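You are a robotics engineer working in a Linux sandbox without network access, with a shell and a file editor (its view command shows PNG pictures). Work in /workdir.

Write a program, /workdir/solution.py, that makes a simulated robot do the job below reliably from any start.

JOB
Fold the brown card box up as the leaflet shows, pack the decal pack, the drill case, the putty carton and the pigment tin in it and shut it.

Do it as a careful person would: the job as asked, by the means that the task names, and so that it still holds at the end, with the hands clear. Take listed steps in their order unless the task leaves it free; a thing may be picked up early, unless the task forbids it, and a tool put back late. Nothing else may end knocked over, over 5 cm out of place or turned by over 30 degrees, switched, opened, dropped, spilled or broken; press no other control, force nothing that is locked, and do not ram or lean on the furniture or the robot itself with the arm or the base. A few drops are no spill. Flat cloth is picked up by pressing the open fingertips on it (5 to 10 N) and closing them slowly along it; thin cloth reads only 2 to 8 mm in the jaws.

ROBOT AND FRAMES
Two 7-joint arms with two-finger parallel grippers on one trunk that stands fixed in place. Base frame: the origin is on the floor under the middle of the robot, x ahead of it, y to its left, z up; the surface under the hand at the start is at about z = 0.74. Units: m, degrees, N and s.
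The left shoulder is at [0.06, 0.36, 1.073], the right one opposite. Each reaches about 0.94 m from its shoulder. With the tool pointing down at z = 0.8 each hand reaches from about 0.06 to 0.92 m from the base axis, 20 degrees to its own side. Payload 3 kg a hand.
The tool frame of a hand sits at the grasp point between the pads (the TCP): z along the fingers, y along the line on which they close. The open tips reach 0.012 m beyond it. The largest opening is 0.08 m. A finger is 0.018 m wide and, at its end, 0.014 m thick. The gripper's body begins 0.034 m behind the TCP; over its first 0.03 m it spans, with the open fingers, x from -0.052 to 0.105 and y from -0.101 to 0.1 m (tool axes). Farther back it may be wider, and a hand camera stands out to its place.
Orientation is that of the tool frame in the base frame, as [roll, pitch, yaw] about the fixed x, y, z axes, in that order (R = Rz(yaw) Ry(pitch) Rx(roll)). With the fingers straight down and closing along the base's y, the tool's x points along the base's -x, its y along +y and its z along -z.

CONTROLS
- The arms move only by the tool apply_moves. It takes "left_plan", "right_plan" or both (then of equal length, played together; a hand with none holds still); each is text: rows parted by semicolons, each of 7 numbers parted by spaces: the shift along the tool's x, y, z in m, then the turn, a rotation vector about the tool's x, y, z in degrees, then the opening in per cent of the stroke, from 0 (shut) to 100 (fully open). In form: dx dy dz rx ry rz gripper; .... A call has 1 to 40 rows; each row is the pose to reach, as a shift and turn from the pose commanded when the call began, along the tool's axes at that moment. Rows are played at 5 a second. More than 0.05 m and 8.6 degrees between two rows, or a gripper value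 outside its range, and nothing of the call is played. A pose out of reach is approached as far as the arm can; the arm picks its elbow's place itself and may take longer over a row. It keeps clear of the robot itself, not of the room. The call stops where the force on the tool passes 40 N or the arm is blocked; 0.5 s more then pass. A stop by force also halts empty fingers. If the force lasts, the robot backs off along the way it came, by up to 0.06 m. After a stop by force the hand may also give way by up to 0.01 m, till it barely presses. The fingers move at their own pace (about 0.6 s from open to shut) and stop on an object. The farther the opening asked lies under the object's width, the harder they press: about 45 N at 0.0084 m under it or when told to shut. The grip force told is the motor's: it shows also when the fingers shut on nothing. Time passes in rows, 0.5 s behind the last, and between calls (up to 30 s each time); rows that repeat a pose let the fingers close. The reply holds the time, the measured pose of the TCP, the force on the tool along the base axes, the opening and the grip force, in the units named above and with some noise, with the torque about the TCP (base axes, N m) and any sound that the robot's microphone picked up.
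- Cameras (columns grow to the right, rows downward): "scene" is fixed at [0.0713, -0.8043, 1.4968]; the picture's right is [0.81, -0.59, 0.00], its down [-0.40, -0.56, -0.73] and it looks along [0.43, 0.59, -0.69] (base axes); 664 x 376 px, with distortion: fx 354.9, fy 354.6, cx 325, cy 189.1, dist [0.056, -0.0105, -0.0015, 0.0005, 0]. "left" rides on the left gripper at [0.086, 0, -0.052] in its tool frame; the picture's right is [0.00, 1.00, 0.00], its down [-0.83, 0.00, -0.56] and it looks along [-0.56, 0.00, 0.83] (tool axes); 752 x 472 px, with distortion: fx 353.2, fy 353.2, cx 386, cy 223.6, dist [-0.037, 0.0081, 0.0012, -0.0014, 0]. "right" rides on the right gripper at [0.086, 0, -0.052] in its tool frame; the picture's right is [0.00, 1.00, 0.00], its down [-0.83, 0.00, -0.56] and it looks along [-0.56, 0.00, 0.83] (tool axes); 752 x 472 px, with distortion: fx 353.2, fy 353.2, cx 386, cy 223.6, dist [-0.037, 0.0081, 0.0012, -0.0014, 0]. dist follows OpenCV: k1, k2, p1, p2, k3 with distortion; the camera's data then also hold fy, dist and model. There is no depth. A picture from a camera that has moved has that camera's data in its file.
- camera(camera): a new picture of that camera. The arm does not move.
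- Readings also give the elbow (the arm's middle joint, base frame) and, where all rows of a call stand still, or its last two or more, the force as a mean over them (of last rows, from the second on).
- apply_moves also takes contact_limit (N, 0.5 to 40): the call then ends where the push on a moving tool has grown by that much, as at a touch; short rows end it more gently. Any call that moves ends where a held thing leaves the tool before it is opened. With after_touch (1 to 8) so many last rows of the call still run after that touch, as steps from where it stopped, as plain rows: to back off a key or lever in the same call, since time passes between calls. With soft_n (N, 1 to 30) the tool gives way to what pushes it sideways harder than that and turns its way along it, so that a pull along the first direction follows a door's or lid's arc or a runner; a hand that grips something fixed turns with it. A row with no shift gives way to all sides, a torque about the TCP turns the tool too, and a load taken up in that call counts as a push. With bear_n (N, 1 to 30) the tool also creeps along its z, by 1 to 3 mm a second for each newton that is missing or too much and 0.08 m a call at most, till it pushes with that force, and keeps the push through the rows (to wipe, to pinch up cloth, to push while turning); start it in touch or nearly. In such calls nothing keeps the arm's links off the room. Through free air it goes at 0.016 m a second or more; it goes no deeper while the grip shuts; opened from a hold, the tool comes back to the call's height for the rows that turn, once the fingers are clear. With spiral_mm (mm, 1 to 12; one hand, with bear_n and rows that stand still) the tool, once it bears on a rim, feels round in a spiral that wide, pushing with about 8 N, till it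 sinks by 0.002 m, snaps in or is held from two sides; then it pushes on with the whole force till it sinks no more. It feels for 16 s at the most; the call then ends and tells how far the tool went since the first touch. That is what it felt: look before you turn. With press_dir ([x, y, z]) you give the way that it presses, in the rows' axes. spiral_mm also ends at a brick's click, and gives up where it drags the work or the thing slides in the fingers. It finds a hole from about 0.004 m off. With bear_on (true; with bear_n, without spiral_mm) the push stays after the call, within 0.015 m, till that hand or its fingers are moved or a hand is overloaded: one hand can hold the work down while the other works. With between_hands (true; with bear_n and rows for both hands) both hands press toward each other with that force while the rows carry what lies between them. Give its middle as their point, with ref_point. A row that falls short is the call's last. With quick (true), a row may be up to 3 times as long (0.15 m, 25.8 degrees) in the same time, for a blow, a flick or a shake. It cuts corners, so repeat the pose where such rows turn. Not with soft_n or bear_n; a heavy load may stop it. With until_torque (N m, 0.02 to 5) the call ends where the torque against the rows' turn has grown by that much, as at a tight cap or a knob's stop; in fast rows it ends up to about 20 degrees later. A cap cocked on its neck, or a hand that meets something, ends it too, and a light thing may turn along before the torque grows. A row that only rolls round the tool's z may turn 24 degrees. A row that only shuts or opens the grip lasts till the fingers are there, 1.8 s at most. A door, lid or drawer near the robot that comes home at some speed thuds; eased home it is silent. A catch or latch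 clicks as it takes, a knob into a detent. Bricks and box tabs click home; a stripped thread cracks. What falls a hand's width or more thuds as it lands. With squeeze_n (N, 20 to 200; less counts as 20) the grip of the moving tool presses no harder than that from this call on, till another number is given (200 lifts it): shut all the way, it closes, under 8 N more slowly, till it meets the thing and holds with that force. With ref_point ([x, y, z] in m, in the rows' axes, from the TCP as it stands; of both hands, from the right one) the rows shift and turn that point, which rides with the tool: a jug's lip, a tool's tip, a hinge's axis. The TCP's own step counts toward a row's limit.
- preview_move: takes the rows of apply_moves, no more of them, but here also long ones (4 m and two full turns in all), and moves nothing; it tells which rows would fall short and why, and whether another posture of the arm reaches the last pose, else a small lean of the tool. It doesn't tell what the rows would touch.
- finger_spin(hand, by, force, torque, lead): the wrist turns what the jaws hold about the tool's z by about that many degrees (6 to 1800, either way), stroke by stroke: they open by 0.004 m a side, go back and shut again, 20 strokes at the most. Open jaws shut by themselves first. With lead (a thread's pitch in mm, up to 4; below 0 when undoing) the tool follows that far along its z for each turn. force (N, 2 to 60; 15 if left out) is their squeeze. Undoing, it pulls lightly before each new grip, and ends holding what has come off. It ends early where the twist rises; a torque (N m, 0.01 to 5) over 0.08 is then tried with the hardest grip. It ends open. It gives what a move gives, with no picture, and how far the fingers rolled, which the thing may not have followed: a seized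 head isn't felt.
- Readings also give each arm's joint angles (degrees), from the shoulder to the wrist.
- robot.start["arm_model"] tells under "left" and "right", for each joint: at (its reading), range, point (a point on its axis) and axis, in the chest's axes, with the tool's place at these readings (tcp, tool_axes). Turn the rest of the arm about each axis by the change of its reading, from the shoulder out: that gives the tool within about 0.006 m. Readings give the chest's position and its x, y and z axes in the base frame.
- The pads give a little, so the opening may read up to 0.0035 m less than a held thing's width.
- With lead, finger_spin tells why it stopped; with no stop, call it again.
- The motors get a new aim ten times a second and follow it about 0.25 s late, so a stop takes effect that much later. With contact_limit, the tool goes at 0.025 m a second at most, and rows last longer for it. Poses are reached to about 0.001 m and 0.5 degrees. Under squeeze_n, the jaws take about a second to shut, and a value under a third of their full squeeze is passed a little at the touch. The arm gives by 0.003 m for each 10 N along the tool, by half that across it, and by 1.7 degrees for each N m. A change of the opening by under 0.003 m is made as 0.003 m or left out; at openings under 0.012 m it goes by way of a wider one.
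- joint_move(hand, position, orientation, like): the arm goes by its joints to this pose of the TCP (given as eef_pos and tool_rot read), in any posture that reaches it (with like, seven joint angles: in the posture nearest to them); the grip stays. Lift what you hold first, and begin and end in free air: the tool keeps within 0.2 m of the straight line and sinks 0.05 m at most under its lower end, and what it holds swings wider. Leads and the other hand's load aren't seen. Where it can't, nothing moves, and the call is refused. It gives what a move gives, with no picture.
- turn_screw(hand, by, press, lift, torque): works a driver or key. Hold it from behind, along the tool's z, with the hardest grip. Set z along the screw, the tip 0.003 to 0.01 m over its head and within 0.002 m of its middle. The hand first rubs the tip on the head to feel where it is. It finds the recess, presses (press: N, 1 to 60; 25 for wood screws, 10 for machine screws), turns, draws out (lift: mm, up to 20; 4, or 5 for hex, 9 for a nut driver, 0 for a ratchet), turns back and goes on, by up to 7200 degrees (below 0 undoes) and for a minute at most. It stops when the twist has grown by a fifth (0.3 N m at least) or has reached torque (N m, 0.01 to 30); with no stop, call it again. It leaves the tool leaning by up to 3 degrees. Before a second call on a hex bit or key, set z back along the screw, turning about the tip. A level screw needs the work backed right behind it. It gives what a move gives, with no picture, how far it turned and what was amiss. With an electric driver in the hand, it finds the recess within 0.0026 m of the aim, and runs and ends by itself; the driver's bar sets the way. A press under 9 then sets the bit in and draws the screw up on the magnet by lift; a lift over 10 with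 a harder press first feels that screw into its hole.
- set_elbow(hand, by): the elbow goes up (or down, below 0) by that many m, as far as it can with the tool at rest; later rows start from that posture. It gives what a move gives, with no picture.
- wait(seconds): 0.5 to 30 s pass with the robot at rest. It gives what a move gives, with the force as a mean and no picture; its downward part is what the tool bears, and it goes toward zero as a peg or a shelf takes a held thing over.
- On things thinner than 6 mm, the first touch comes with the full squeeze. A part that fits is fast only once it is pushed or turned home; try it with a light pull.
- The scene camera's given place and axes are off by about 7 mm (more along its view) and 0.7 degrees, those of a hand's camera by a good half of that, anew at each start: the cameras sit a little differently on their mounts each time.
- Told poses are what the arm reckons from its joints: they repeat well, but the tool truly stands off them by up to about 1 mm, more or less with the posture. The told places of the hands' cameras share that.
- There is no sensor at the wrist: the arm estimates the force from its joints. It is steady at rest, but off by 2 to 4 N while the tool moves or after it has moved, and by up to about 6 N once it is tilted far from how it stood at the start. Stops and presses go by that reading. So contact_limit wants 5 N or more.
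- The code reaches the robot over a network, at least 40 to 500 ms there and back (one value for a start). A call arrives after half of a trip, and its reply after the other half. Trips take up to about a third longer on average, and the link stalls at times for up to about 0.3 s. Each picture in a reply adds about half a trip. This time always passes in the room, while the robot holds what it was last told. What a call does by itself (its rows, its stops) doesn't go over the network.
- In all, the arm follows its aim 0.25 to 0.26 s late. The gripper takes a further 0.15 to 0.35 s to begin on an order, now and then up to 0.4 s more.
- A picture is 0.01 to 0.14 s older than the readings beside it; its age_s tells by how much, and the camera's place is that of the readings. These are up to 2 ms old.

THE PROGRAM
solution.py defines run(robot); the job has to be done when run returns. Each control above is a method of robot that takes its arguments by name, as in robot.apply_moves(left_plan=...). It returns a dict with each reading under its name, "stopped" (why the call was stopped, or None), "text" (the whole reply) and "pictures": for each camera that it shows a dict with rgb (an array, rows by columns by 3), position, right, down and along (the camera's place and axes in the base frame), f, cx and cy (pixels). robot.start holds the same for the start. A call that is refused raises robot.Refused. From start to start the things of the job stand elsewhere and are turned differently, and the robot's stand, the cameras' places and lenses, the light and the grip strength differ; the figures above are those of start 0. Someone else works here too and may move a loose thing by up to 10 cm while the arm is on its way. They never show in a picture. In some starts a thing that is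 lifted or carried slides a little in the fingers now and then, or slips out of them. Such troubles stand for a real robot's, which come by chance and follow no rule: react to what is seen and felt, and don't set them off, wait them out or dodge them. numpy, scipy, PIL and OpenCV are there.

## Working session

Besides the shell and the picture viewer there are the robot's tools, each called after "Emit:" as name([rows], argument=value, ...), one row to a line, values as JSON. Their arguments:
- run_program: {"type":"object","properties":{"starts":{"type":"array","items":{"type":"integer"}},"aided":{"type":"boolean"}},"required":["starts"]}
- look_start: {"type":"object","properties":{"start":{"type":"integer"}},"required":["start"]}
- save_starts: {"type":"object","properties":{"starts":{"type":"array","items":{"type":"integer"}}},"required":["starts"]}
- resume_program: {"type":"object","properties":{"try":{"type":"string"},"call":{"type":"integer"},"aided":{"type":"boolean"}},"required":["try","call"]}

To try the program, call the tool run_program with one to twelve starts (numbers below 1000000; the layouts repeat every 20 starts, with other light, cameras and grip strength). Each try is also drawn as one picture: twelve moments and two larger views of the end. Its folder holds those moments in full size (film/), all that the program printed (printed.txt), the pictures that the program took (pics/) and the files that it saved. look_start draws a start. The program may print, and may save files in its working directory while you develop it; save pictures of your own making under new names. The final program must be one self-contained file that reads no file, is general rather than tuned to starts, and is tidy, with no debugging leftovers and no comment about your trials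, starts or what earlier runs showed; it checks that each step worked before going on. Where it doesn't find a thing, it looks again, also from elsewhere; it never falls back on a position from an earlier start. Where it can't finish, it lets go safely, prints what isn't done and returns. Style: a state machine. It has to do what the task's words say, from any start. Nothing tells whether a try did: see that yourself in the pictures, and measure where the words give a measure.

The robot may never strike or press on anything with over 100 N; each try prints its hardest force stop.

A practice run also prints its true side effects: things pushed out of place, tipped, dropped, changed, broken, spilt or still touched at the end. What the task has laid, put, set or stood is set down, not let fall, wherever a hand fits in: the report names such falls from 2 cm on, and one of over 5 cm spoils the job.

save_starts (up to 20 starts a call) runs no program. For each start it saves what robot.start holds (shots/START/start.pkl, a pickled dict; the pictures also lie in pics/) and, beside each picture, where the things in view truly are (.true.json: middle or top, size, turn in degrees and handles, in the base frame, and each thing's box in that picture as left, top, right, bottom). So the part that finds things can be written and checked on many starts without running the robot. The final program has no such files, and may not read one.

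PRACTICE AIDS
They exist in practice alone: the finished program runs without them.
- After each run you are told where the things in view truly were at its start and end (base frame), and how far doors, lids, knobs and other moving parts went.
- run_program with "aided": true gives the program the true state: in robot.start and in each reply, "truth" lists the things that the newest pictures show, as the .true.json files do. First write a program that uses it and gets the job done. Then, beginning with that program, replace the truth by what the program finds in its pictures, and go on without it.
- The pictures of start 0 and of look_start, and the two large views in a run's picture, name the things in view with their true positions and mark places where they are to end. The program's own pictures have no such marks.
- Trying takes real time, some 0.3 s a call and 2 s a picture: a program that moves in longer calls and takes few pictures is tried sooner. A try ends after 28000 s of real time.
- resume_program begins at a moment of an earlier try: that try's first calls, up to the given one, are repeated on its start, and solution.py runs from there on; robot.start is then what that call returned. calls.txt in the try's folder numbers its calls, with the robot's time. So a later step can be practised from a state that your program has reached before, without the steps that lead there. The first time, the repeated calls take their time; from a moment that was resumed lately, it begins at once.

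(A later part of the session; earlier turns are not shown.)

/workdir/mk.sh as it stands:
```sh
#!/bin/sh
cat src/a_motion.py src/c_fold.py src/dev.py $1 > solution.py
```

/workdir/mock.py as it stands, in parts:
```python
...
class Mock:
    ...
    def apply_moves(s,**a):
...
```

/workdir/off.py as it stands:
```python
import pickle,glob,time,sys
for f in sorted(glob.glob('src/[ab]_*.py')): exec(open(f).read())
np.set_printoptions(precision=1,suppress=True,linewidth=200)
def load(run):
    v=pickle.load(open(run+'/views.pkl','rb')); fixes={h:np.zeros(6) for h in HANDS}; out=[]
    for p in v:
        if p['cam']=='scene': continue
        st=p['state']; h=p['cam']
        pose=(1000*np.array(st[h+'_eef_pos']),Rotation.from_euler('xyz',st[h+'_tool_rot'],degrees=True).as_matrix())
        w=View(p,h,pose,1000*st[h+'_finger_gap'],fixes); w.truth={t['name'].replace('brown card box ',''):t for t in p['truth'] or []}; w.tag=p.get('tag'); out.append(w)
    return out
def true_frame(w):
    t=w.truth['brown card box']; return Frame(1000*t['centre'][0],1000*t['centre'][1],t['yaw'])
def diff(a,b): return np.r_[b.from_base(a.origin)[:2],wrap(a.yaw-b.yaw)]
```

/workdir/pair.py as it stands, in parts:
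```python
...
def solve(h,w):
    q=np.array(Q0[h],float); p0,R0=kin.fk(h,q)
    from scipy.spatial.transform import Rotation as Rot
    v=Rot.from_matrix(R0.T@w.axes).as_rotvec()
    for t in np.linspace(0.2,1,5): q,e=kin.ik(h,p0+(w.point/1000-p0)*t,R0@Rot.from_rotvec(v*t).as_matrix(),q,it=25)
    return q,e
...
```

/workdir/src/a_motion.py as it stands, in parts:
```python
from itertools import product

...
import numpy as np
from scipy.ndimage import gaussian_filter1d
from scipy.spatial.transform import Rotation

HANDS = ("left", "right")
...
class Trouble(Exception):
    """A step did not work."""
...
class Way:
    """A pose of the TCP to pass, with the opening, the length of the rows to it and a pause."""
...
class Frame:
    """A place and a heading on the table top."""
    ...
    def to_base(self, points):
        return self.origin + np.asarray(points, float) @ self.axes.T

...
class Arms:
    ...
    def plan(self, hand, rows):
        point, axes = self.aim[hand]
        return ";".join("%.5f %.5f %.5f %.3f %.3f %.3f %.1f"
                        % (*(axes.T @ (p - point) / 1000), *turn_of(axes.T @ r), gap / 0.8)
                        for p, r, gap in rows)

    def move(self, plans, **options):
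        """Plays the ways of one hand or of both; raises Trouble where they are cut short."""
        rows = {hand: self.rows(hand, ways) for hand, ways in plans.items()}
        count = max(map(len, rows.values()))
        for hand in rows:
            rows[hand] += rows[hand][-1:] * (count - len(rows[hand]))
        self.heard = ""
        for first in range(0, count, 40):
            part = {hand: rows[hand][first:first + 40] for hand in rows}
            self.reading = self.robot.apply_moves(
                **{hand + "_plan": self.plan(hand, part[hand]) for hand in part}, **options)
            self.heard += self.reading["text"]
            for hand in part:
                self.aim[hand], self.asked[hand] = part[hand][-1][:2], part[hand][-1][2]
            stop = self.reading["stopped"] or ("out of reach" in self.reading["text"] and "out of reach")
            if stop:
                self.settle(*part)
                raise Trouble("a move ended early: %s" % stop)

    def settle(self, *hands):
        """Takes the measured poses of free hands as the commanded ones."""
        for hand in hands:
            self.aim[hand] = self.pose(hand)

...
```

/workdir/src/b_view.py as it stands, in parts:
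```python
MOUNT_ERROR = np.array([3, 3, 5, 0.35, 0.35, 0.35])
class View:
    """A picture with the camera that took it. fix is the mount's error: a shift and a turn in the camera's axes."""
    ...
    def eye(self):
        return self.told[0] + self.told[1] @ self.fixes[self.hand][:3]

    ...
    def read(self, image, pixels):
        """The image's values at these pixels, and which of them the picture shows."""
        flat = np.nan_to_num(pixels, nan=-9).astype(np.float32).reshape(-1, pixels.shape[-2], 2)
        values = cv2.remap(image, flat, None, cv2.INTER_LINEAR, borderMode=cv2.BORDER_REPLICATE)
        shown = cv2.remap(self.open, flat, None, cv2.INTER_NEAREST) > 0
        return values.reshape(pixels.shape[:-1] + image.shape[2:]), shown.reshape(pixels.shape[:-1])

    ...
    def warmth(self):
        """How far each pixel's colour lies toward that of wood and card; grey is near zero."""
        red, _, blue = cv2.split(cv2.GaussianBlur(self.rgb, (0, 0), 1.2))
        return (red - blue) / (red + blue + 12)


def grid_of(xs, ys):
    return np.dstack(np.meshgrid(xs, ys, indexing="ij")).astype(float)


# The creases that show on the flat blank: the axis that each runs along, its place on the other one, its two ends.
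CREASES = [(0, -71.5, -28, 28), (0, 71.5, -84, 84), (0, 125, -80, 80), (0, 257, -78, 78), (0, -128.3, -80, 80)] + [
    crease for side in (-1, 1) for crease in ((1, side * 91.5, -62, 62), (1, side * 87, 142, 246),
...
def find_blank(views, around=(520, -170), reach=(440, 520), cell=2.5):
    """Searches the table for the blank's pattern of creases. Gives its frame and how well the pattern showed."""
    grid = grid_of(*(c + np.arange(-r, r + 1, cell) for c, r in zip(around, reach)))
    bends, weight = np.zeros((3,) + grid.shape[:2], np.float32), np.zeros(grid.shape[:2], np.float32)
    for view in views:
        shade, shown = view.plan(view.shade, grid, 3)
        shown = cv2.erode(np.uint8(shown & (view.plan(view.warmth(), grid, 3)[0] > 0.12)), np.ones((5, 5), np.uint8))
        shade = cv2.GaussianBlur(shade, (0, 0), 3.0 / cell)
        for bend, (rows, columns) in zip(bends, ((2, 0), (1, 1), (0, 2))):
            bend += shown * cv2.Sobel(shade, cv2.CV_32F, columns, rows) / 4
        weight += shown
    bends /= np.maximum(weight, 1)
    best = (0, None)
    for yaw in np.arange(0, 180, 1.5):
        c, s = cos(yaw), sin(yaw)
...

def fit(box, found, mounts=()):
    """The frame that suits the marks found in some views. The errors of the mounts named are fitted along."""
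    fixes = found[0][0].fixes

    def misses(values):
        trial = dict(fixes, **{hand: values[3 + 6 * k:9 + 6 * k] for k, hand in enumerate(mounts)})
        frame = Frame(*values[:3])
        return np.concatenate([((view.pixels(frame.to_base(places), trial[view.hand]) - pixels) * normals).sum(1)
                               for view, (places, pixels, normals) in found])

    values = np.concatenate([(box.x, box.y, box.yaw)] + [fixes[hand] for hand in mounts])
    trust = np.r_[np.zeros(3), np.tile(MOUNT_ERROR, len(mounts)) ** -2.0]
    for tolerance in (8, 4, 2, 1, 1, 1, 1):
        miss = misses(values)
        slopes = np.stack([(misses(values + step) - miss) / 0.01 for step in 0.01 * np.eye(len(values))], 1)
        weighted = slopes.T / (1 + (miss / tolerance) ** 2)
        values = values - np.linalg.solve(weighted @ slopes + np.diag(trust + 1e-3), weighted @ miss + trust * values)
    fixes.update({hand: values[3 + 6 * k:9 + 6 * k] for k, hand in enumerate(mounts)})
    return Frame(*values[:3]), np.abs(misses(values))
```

```bash
cd /workdir; python3 - <<'E'
s=open('src/a_motion.py').read()
i=s.index("    def move(self, plans"); j=s.index("    def settle(")
s=s[:i]+'''    def move(self, left=(), right=(), carrying=False, **options):
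        """Plays the ways of one hand or of both; raises Trouble where they are cut short.

        Card that slides out from between the fingers also ends a call; the rest is then played.
        """
        rows = {hand: self.rows(hand, ways) for hand, ways in zip(HANDS, (left, right)) if ways}
        self.heard = ""
        while any(rows.values()):
            count = min(40, max(map(len, rows.values())))
            part = {hand: (rows[hand] + (rows[hand][-1:] or [self.at(hand)]) * count)[:count] for hand in rows}
            self.reading = self.robot.apply_moves(
                **{hand + "_plan": self.plan(hand, part[hand]) for hand in part}, **options)
            self.heard += self.reading["text"]
            stop = self.reading["stopped"] or ("out of reach" in self.reading["text"] and "out of reach")
            if stop:
                row = re.search(r"row (\\d+).*left the tool", stop)
                done = min(count, int(row.group(1))) if row else count
                rest = {hand: self.at(hand) for hand in HANDS} | {hand: part[hand][done - 1] for hand in part}
                self.asked = {hand: rest[hand][2] for hand in HANDS}
                self.settle(*HANDS)
                if carrying or not row:
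                    raise Trouble("a move ended early (%s)" % stop.split(";")[0])
                rows = {hand: self.rows(hand, [Way(*rest[hand], step=4)]) + rows.get(hand, [])[done:] for hand in HANDS}
                continue
            for hand in part:
                self.aim[hand], self.asked[hand] = part[hand][-1][:2], part[hand][-1][2]
                rows[hand] = rows[hand][count:]

    def at(self, hand):
        return (*self.aim[hand], self.asked[hand])

'''+s[j:]
s=s.replace("from itertools import product","import re\nfrom itertools import product")
open('src/a_motion.py','w').write(s)

s=open('src/b_view.py').read()
s=s.replace("(0, -128.3, -80, 80)","(0, -124.8, -80, 80)")
i=s.index("def fit(")
s=s[:i]+'''def fit(groups, mounts=()):
    """The frames that best suit the marks; a group is a frame and [(view, marks)] taken while the box lay still.

    The errors of the cameras' mounts that are named are fitted along. Gives the frames and the last group's misses.
    """
    fixes, count = groups[0][1][0][0].fixes, 3 * len(groups)

    def misses(values):
        trial = fixes | dict(zip(mounts, values[count:].reshape(-1, 6)))
        return [np.concatenate([((view.pixels(Frame(*pose).to_base(places), trial[view.hand]) - pixels) * normals).sum(1)
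                                for view, (places, pixels, normals) in found])
                for pose, (_, found) in zip(values[:count].reshape(-1, 3), groups)]

    values = np.concatenate([(box.x, box.y, box.yaw) for box, _ in groups] + [fixes[hand] for hand in mounts])
    trust = np.r_[np.zeros(count), np.tile(MOUNT_ERROR, len(mounts)) ** -2.0]
    for tolerance in (8, 4, 2, 1, 1, 1):
        miss = np.nan_to_num(np.concatenate(misses(values)))
        slopes = np.nan_to_num(np.stack([(np.concatenate(misses(values + step)) - miss) / 0.01
                                         for step in 0.01 * np.eye(len(values))], 1))
        weighted = slopes.T / (1 + (miss / tolerance) ** 2)
        values = values - np.linalg.solve(weighted @ slopes + np.diag(trust + 1e-3), weighted @ miss + trust * values)
    fixes.update(zip(mounts, values[count:].reshape(-1, 6)))
    return [Frame(*pose) for pose in values[:count].reshape(-1, 3)], np.abs(misses(values)[-1])


class Table:
    """What is known of the table top: its near edge and how far each spot is from anything that stands on it."""

    CORNER, CELL = np.array([120.0, -900.0]), 5.0

    def __init__(self, views, box):
        grid = grid_of(np.arange(self.CORNER[0], 1100, self.CELL), np.arange(self.CORNER[1], 600, self.CELL))
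        card = box.to_base([(x, y, 3) for x in range(-80, 81, 20) for y in range(-160, 241, 20)])[None]
        bare, known = np.zeros(grid.shape[:2], bool), np.zeros(grid.shape[:2], bool)
        for view in views:
            warmth = view.warmth()
            sample, shown = view.read(warmth, view.pixels(card))
            level = np.percentile(sample[shown], 25) if shown.sum() > 20 else np.percentile(warmth, 60)
            warm, shown = view.plan(warmth, grid, 0)
            bare |= cv2.morphologyEx(np.uint8(shown & (warm > 0.62 * level)), cv2.MORPH_OPEN, np.ones((5, 5))) > 0
            known |= shown
        columns = np.flatnonzero((np.abs(grid[0, :, 1] - box.y) < 420) & bare.any(0))
        self.slope, self.edge = theilslopes(grid[bare[:, columns].argmax(0), columns, 0], grid[0, columns, 1],
                                            method="joint")[:2]
        taken = known & ~bare & (self.inside(grid) > 25)
        taken = cv2.morphologyEx(np.uint8(taken), cv2.MORPH_OPEN, np.ones((3, 3)))
        self.room = self.CELL * (distance_transform_edt(1 - taken) - distance_transform_edt(taken))

    def inside(self, points):
        """How far points lie behind the near edge."""
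        return points[..., 0] - self.edge - self.slope * points[..., 1]

    def clearance(self, points):
        cells = np.moveaxis((points[..., :2] - self.CORNER) / self.CELL, -1, 0)
        return map_coordinates(self.room, cells, order=1, mode="nearest")
'''
open('src/b_view.py','w').write(s)
E
sed -i 's/^from scipy.ndimage import gaussian_filter1d/from scipy.ndimage import distance_transform_edt, gaussian_filter1d, map_coordinates/; s/^from scipy.spatial.transform import Rotation/from scipy.spatial.transform import Rotation\nfrom scipy.stats import theilslopes/' src/a_motion.py
cat >> off.py <<'E'
def start_views(s,fixes):
    d=pickle.load(open(f'shots/{s}/start.pkl','rb'))
    return [View(d['pictures'][h],h,(1000*np.array(d[h+'_eef_pos']),Rotation.from_euler('xyz',d[h+'_tool_rot'],degrees=True).as_matrix()),80,fixes) for h in HANDS]
E
cat > t4.py <<'E'
exec(open('off.py').read())
ims=[]
for s in (1,2,4,5,6,7,8,9):
    V=load(f'runs/015_start{s}'); b=true_frame(V[0])
    t=Table(V[:2]+start_views(s,V[0].fixes),b); print(s,t.edge,t.slope)
    g=grid_of(np.arange(120,1100,5.),np.arange(-900,600,5.))
    im=V[0].plan(V[0].rgb,g,0); im2=V[1].plan(V[1].rgb,g,0); im=np.where(im[1][...,None],im[0],im2[0]*im2[1][...,None])
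    im[t.room<=0]=im[t.room<=0]*0.5+(127,0,0); im[np.abs(t.inside(g))<3]=(0,0,255)
    ims.append(im[::-1,::-1,::-1])
cv2.imwrite('v/a.png',np.uint8(np.vstack([np.hstack(ims[:4]),np.hstack(ims[4:])])))
E
python3 --version; python3 t4.py
```

```text
Python 3.13.15
1 287.4019607843137 -0.0196078431372549
2 309.62025316455697 -0.02531645569620253
4 233.66666666666669 0.06666666666666667
5 290.0 0.0
6 205.0 0.0
7 290.0 0.0
8 284.64285714285717 -0.008928571428571428
9 240.0 0.0
```

View /workdir/v/a.png

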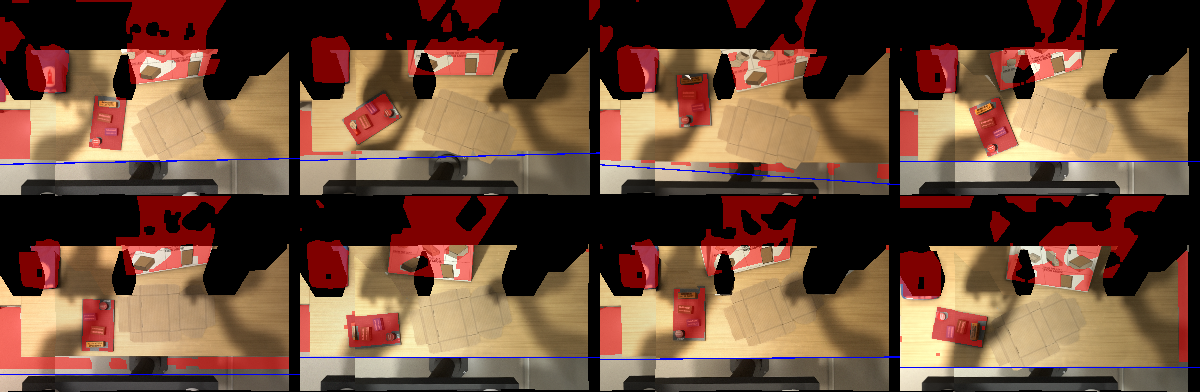

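```bash
cd /workdir; cat > t5.py <<'E'
exec(open('off.py').read())
ims=[]
for s in (4,6,7,9):
    V=load(f'runs/015_start{s}'); b=true_frame(V[0]); row=[]
    card=b.to_base([(x, y, 3) for x in range(-80, 81, 20) for y in range(-160, 241, 20)])[None]
    for w in V[:2]+start_views(s,V[0].fixes):
        r,g,bl=cv2.split(cv2.GaussianBlur(w.rgb,(0,0),1.2)); wm=np.log((r+4)/(bl+4))
        v,sh=w.read(wm,w.pixels(card)); lv=np.percentile(v[sh],25) if sh.sum()>20 else np.percentile(wm,60)
        im=cv2.applyColorMap(np.uint8(np.clip((wm-lv+0.7)*255,0,255)),cv2.COLORMAP_JET); im=cv2.resize(im,(376,236))
        cv2.putText(im,'%.2f %d'%(lv,sh.sum()),(5,20),0,.6,(255,255,255),2); row.append(im)
    ims.append(np.hstack(row))
bar=cv2.applyColorMap(np.uint8(np.tile(np.linspace(0,255,1504),(20,1))),cv2.COLORMAP_JET)
cv2.imwrite('v/a.png',np.vstack(ims+[bar]))
E
python3 t5.py
```

```text
(no output)
```

View /workdir/v/a.png

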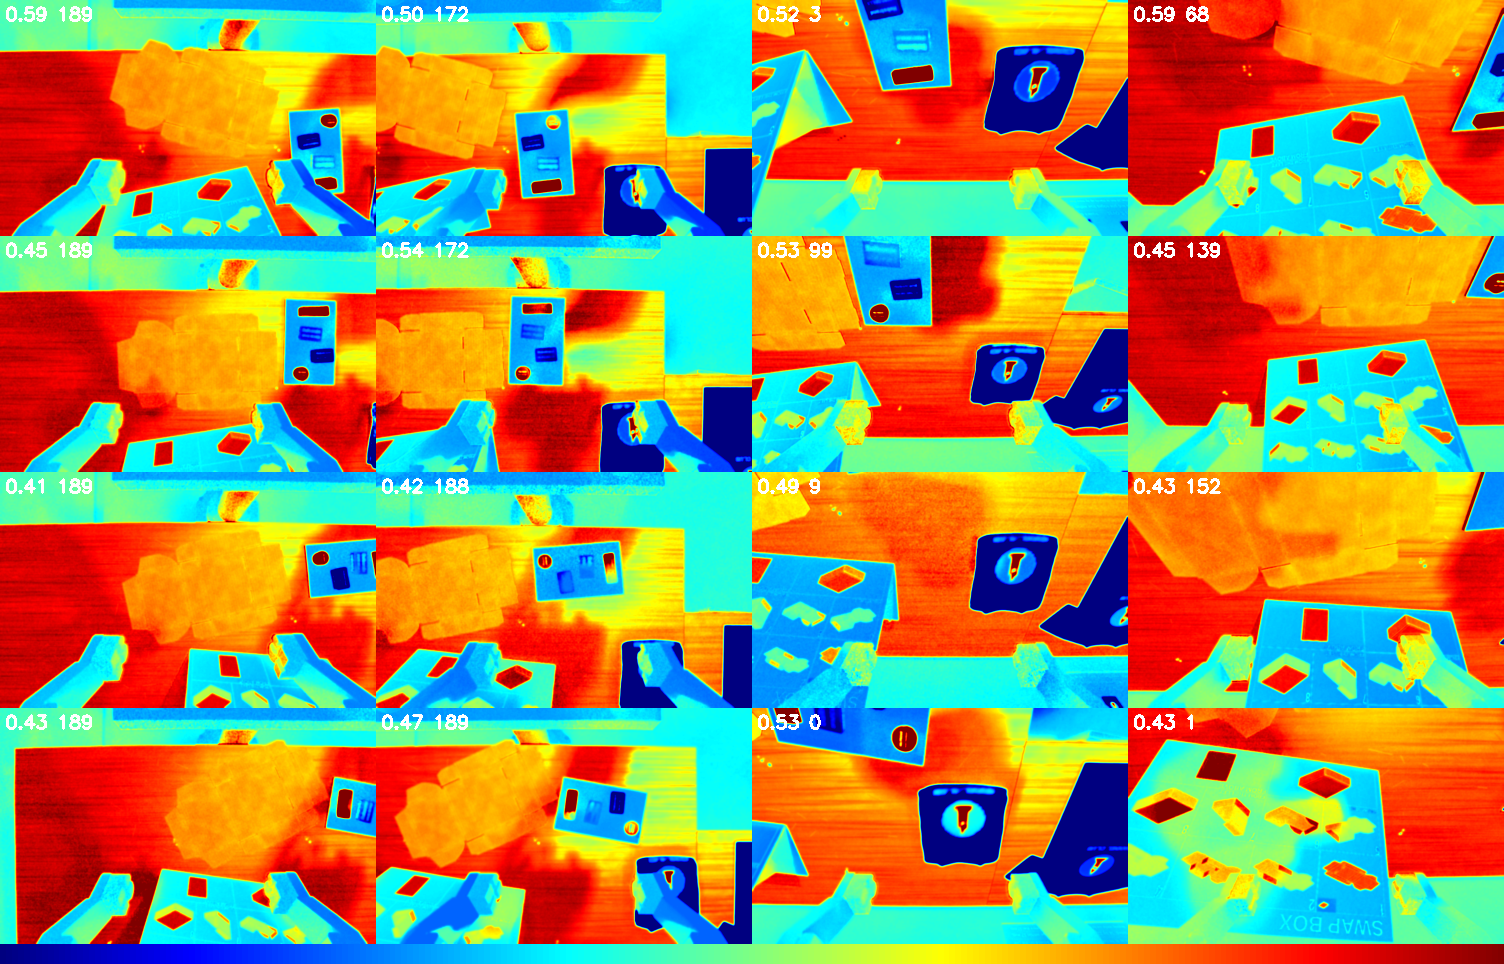

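```bash
cd /workdir; python3 - <<'E'
s=open('src/b_view.py').read()
s=s.replace("        return (red - blue) / (red + blue + 12)","        return np.log((red + 4) / (blue + 4))")
s=s.replace("grid, 3)[0] > 0.12)","grid, 3)[0] > 0.22)")
i=s.index("        for view in views:\n            warmth = view.warmth()"); j=s.index("            known |= shown")
s=s[:i]+'''        samples = [view.read(view.warmth(), view.pixels(card)) for view in views]
        for view in views:
            level = np.percentile(np.concatenate([values[shown] for other, (values, shown) in zip(views, samples)
                                                  if other.hand == view.hand] + [[0.5]]), 25)
            warm, shown = view.plan(view.warmth(), grid, 0)
            bare |= cv2.morphologyEx(np.uint8(shown & (warm > level - 0.11)), cv2.MORPH_OPEN, np.ones((5, 5))) > 0
'''+s[j:]
open('src/b_view.py','w').write(s)
E
python3 t4.py
```

```text
1 290.93283582089555 -0.014925373134328358
2 325.0 0.0
4 285.0 0.0
5 290.0 0.0
6 288.3715596330275 -0.009174311926605505
7 290.0 0.0
8 290.0 0.0
9 245.0 0.0
```

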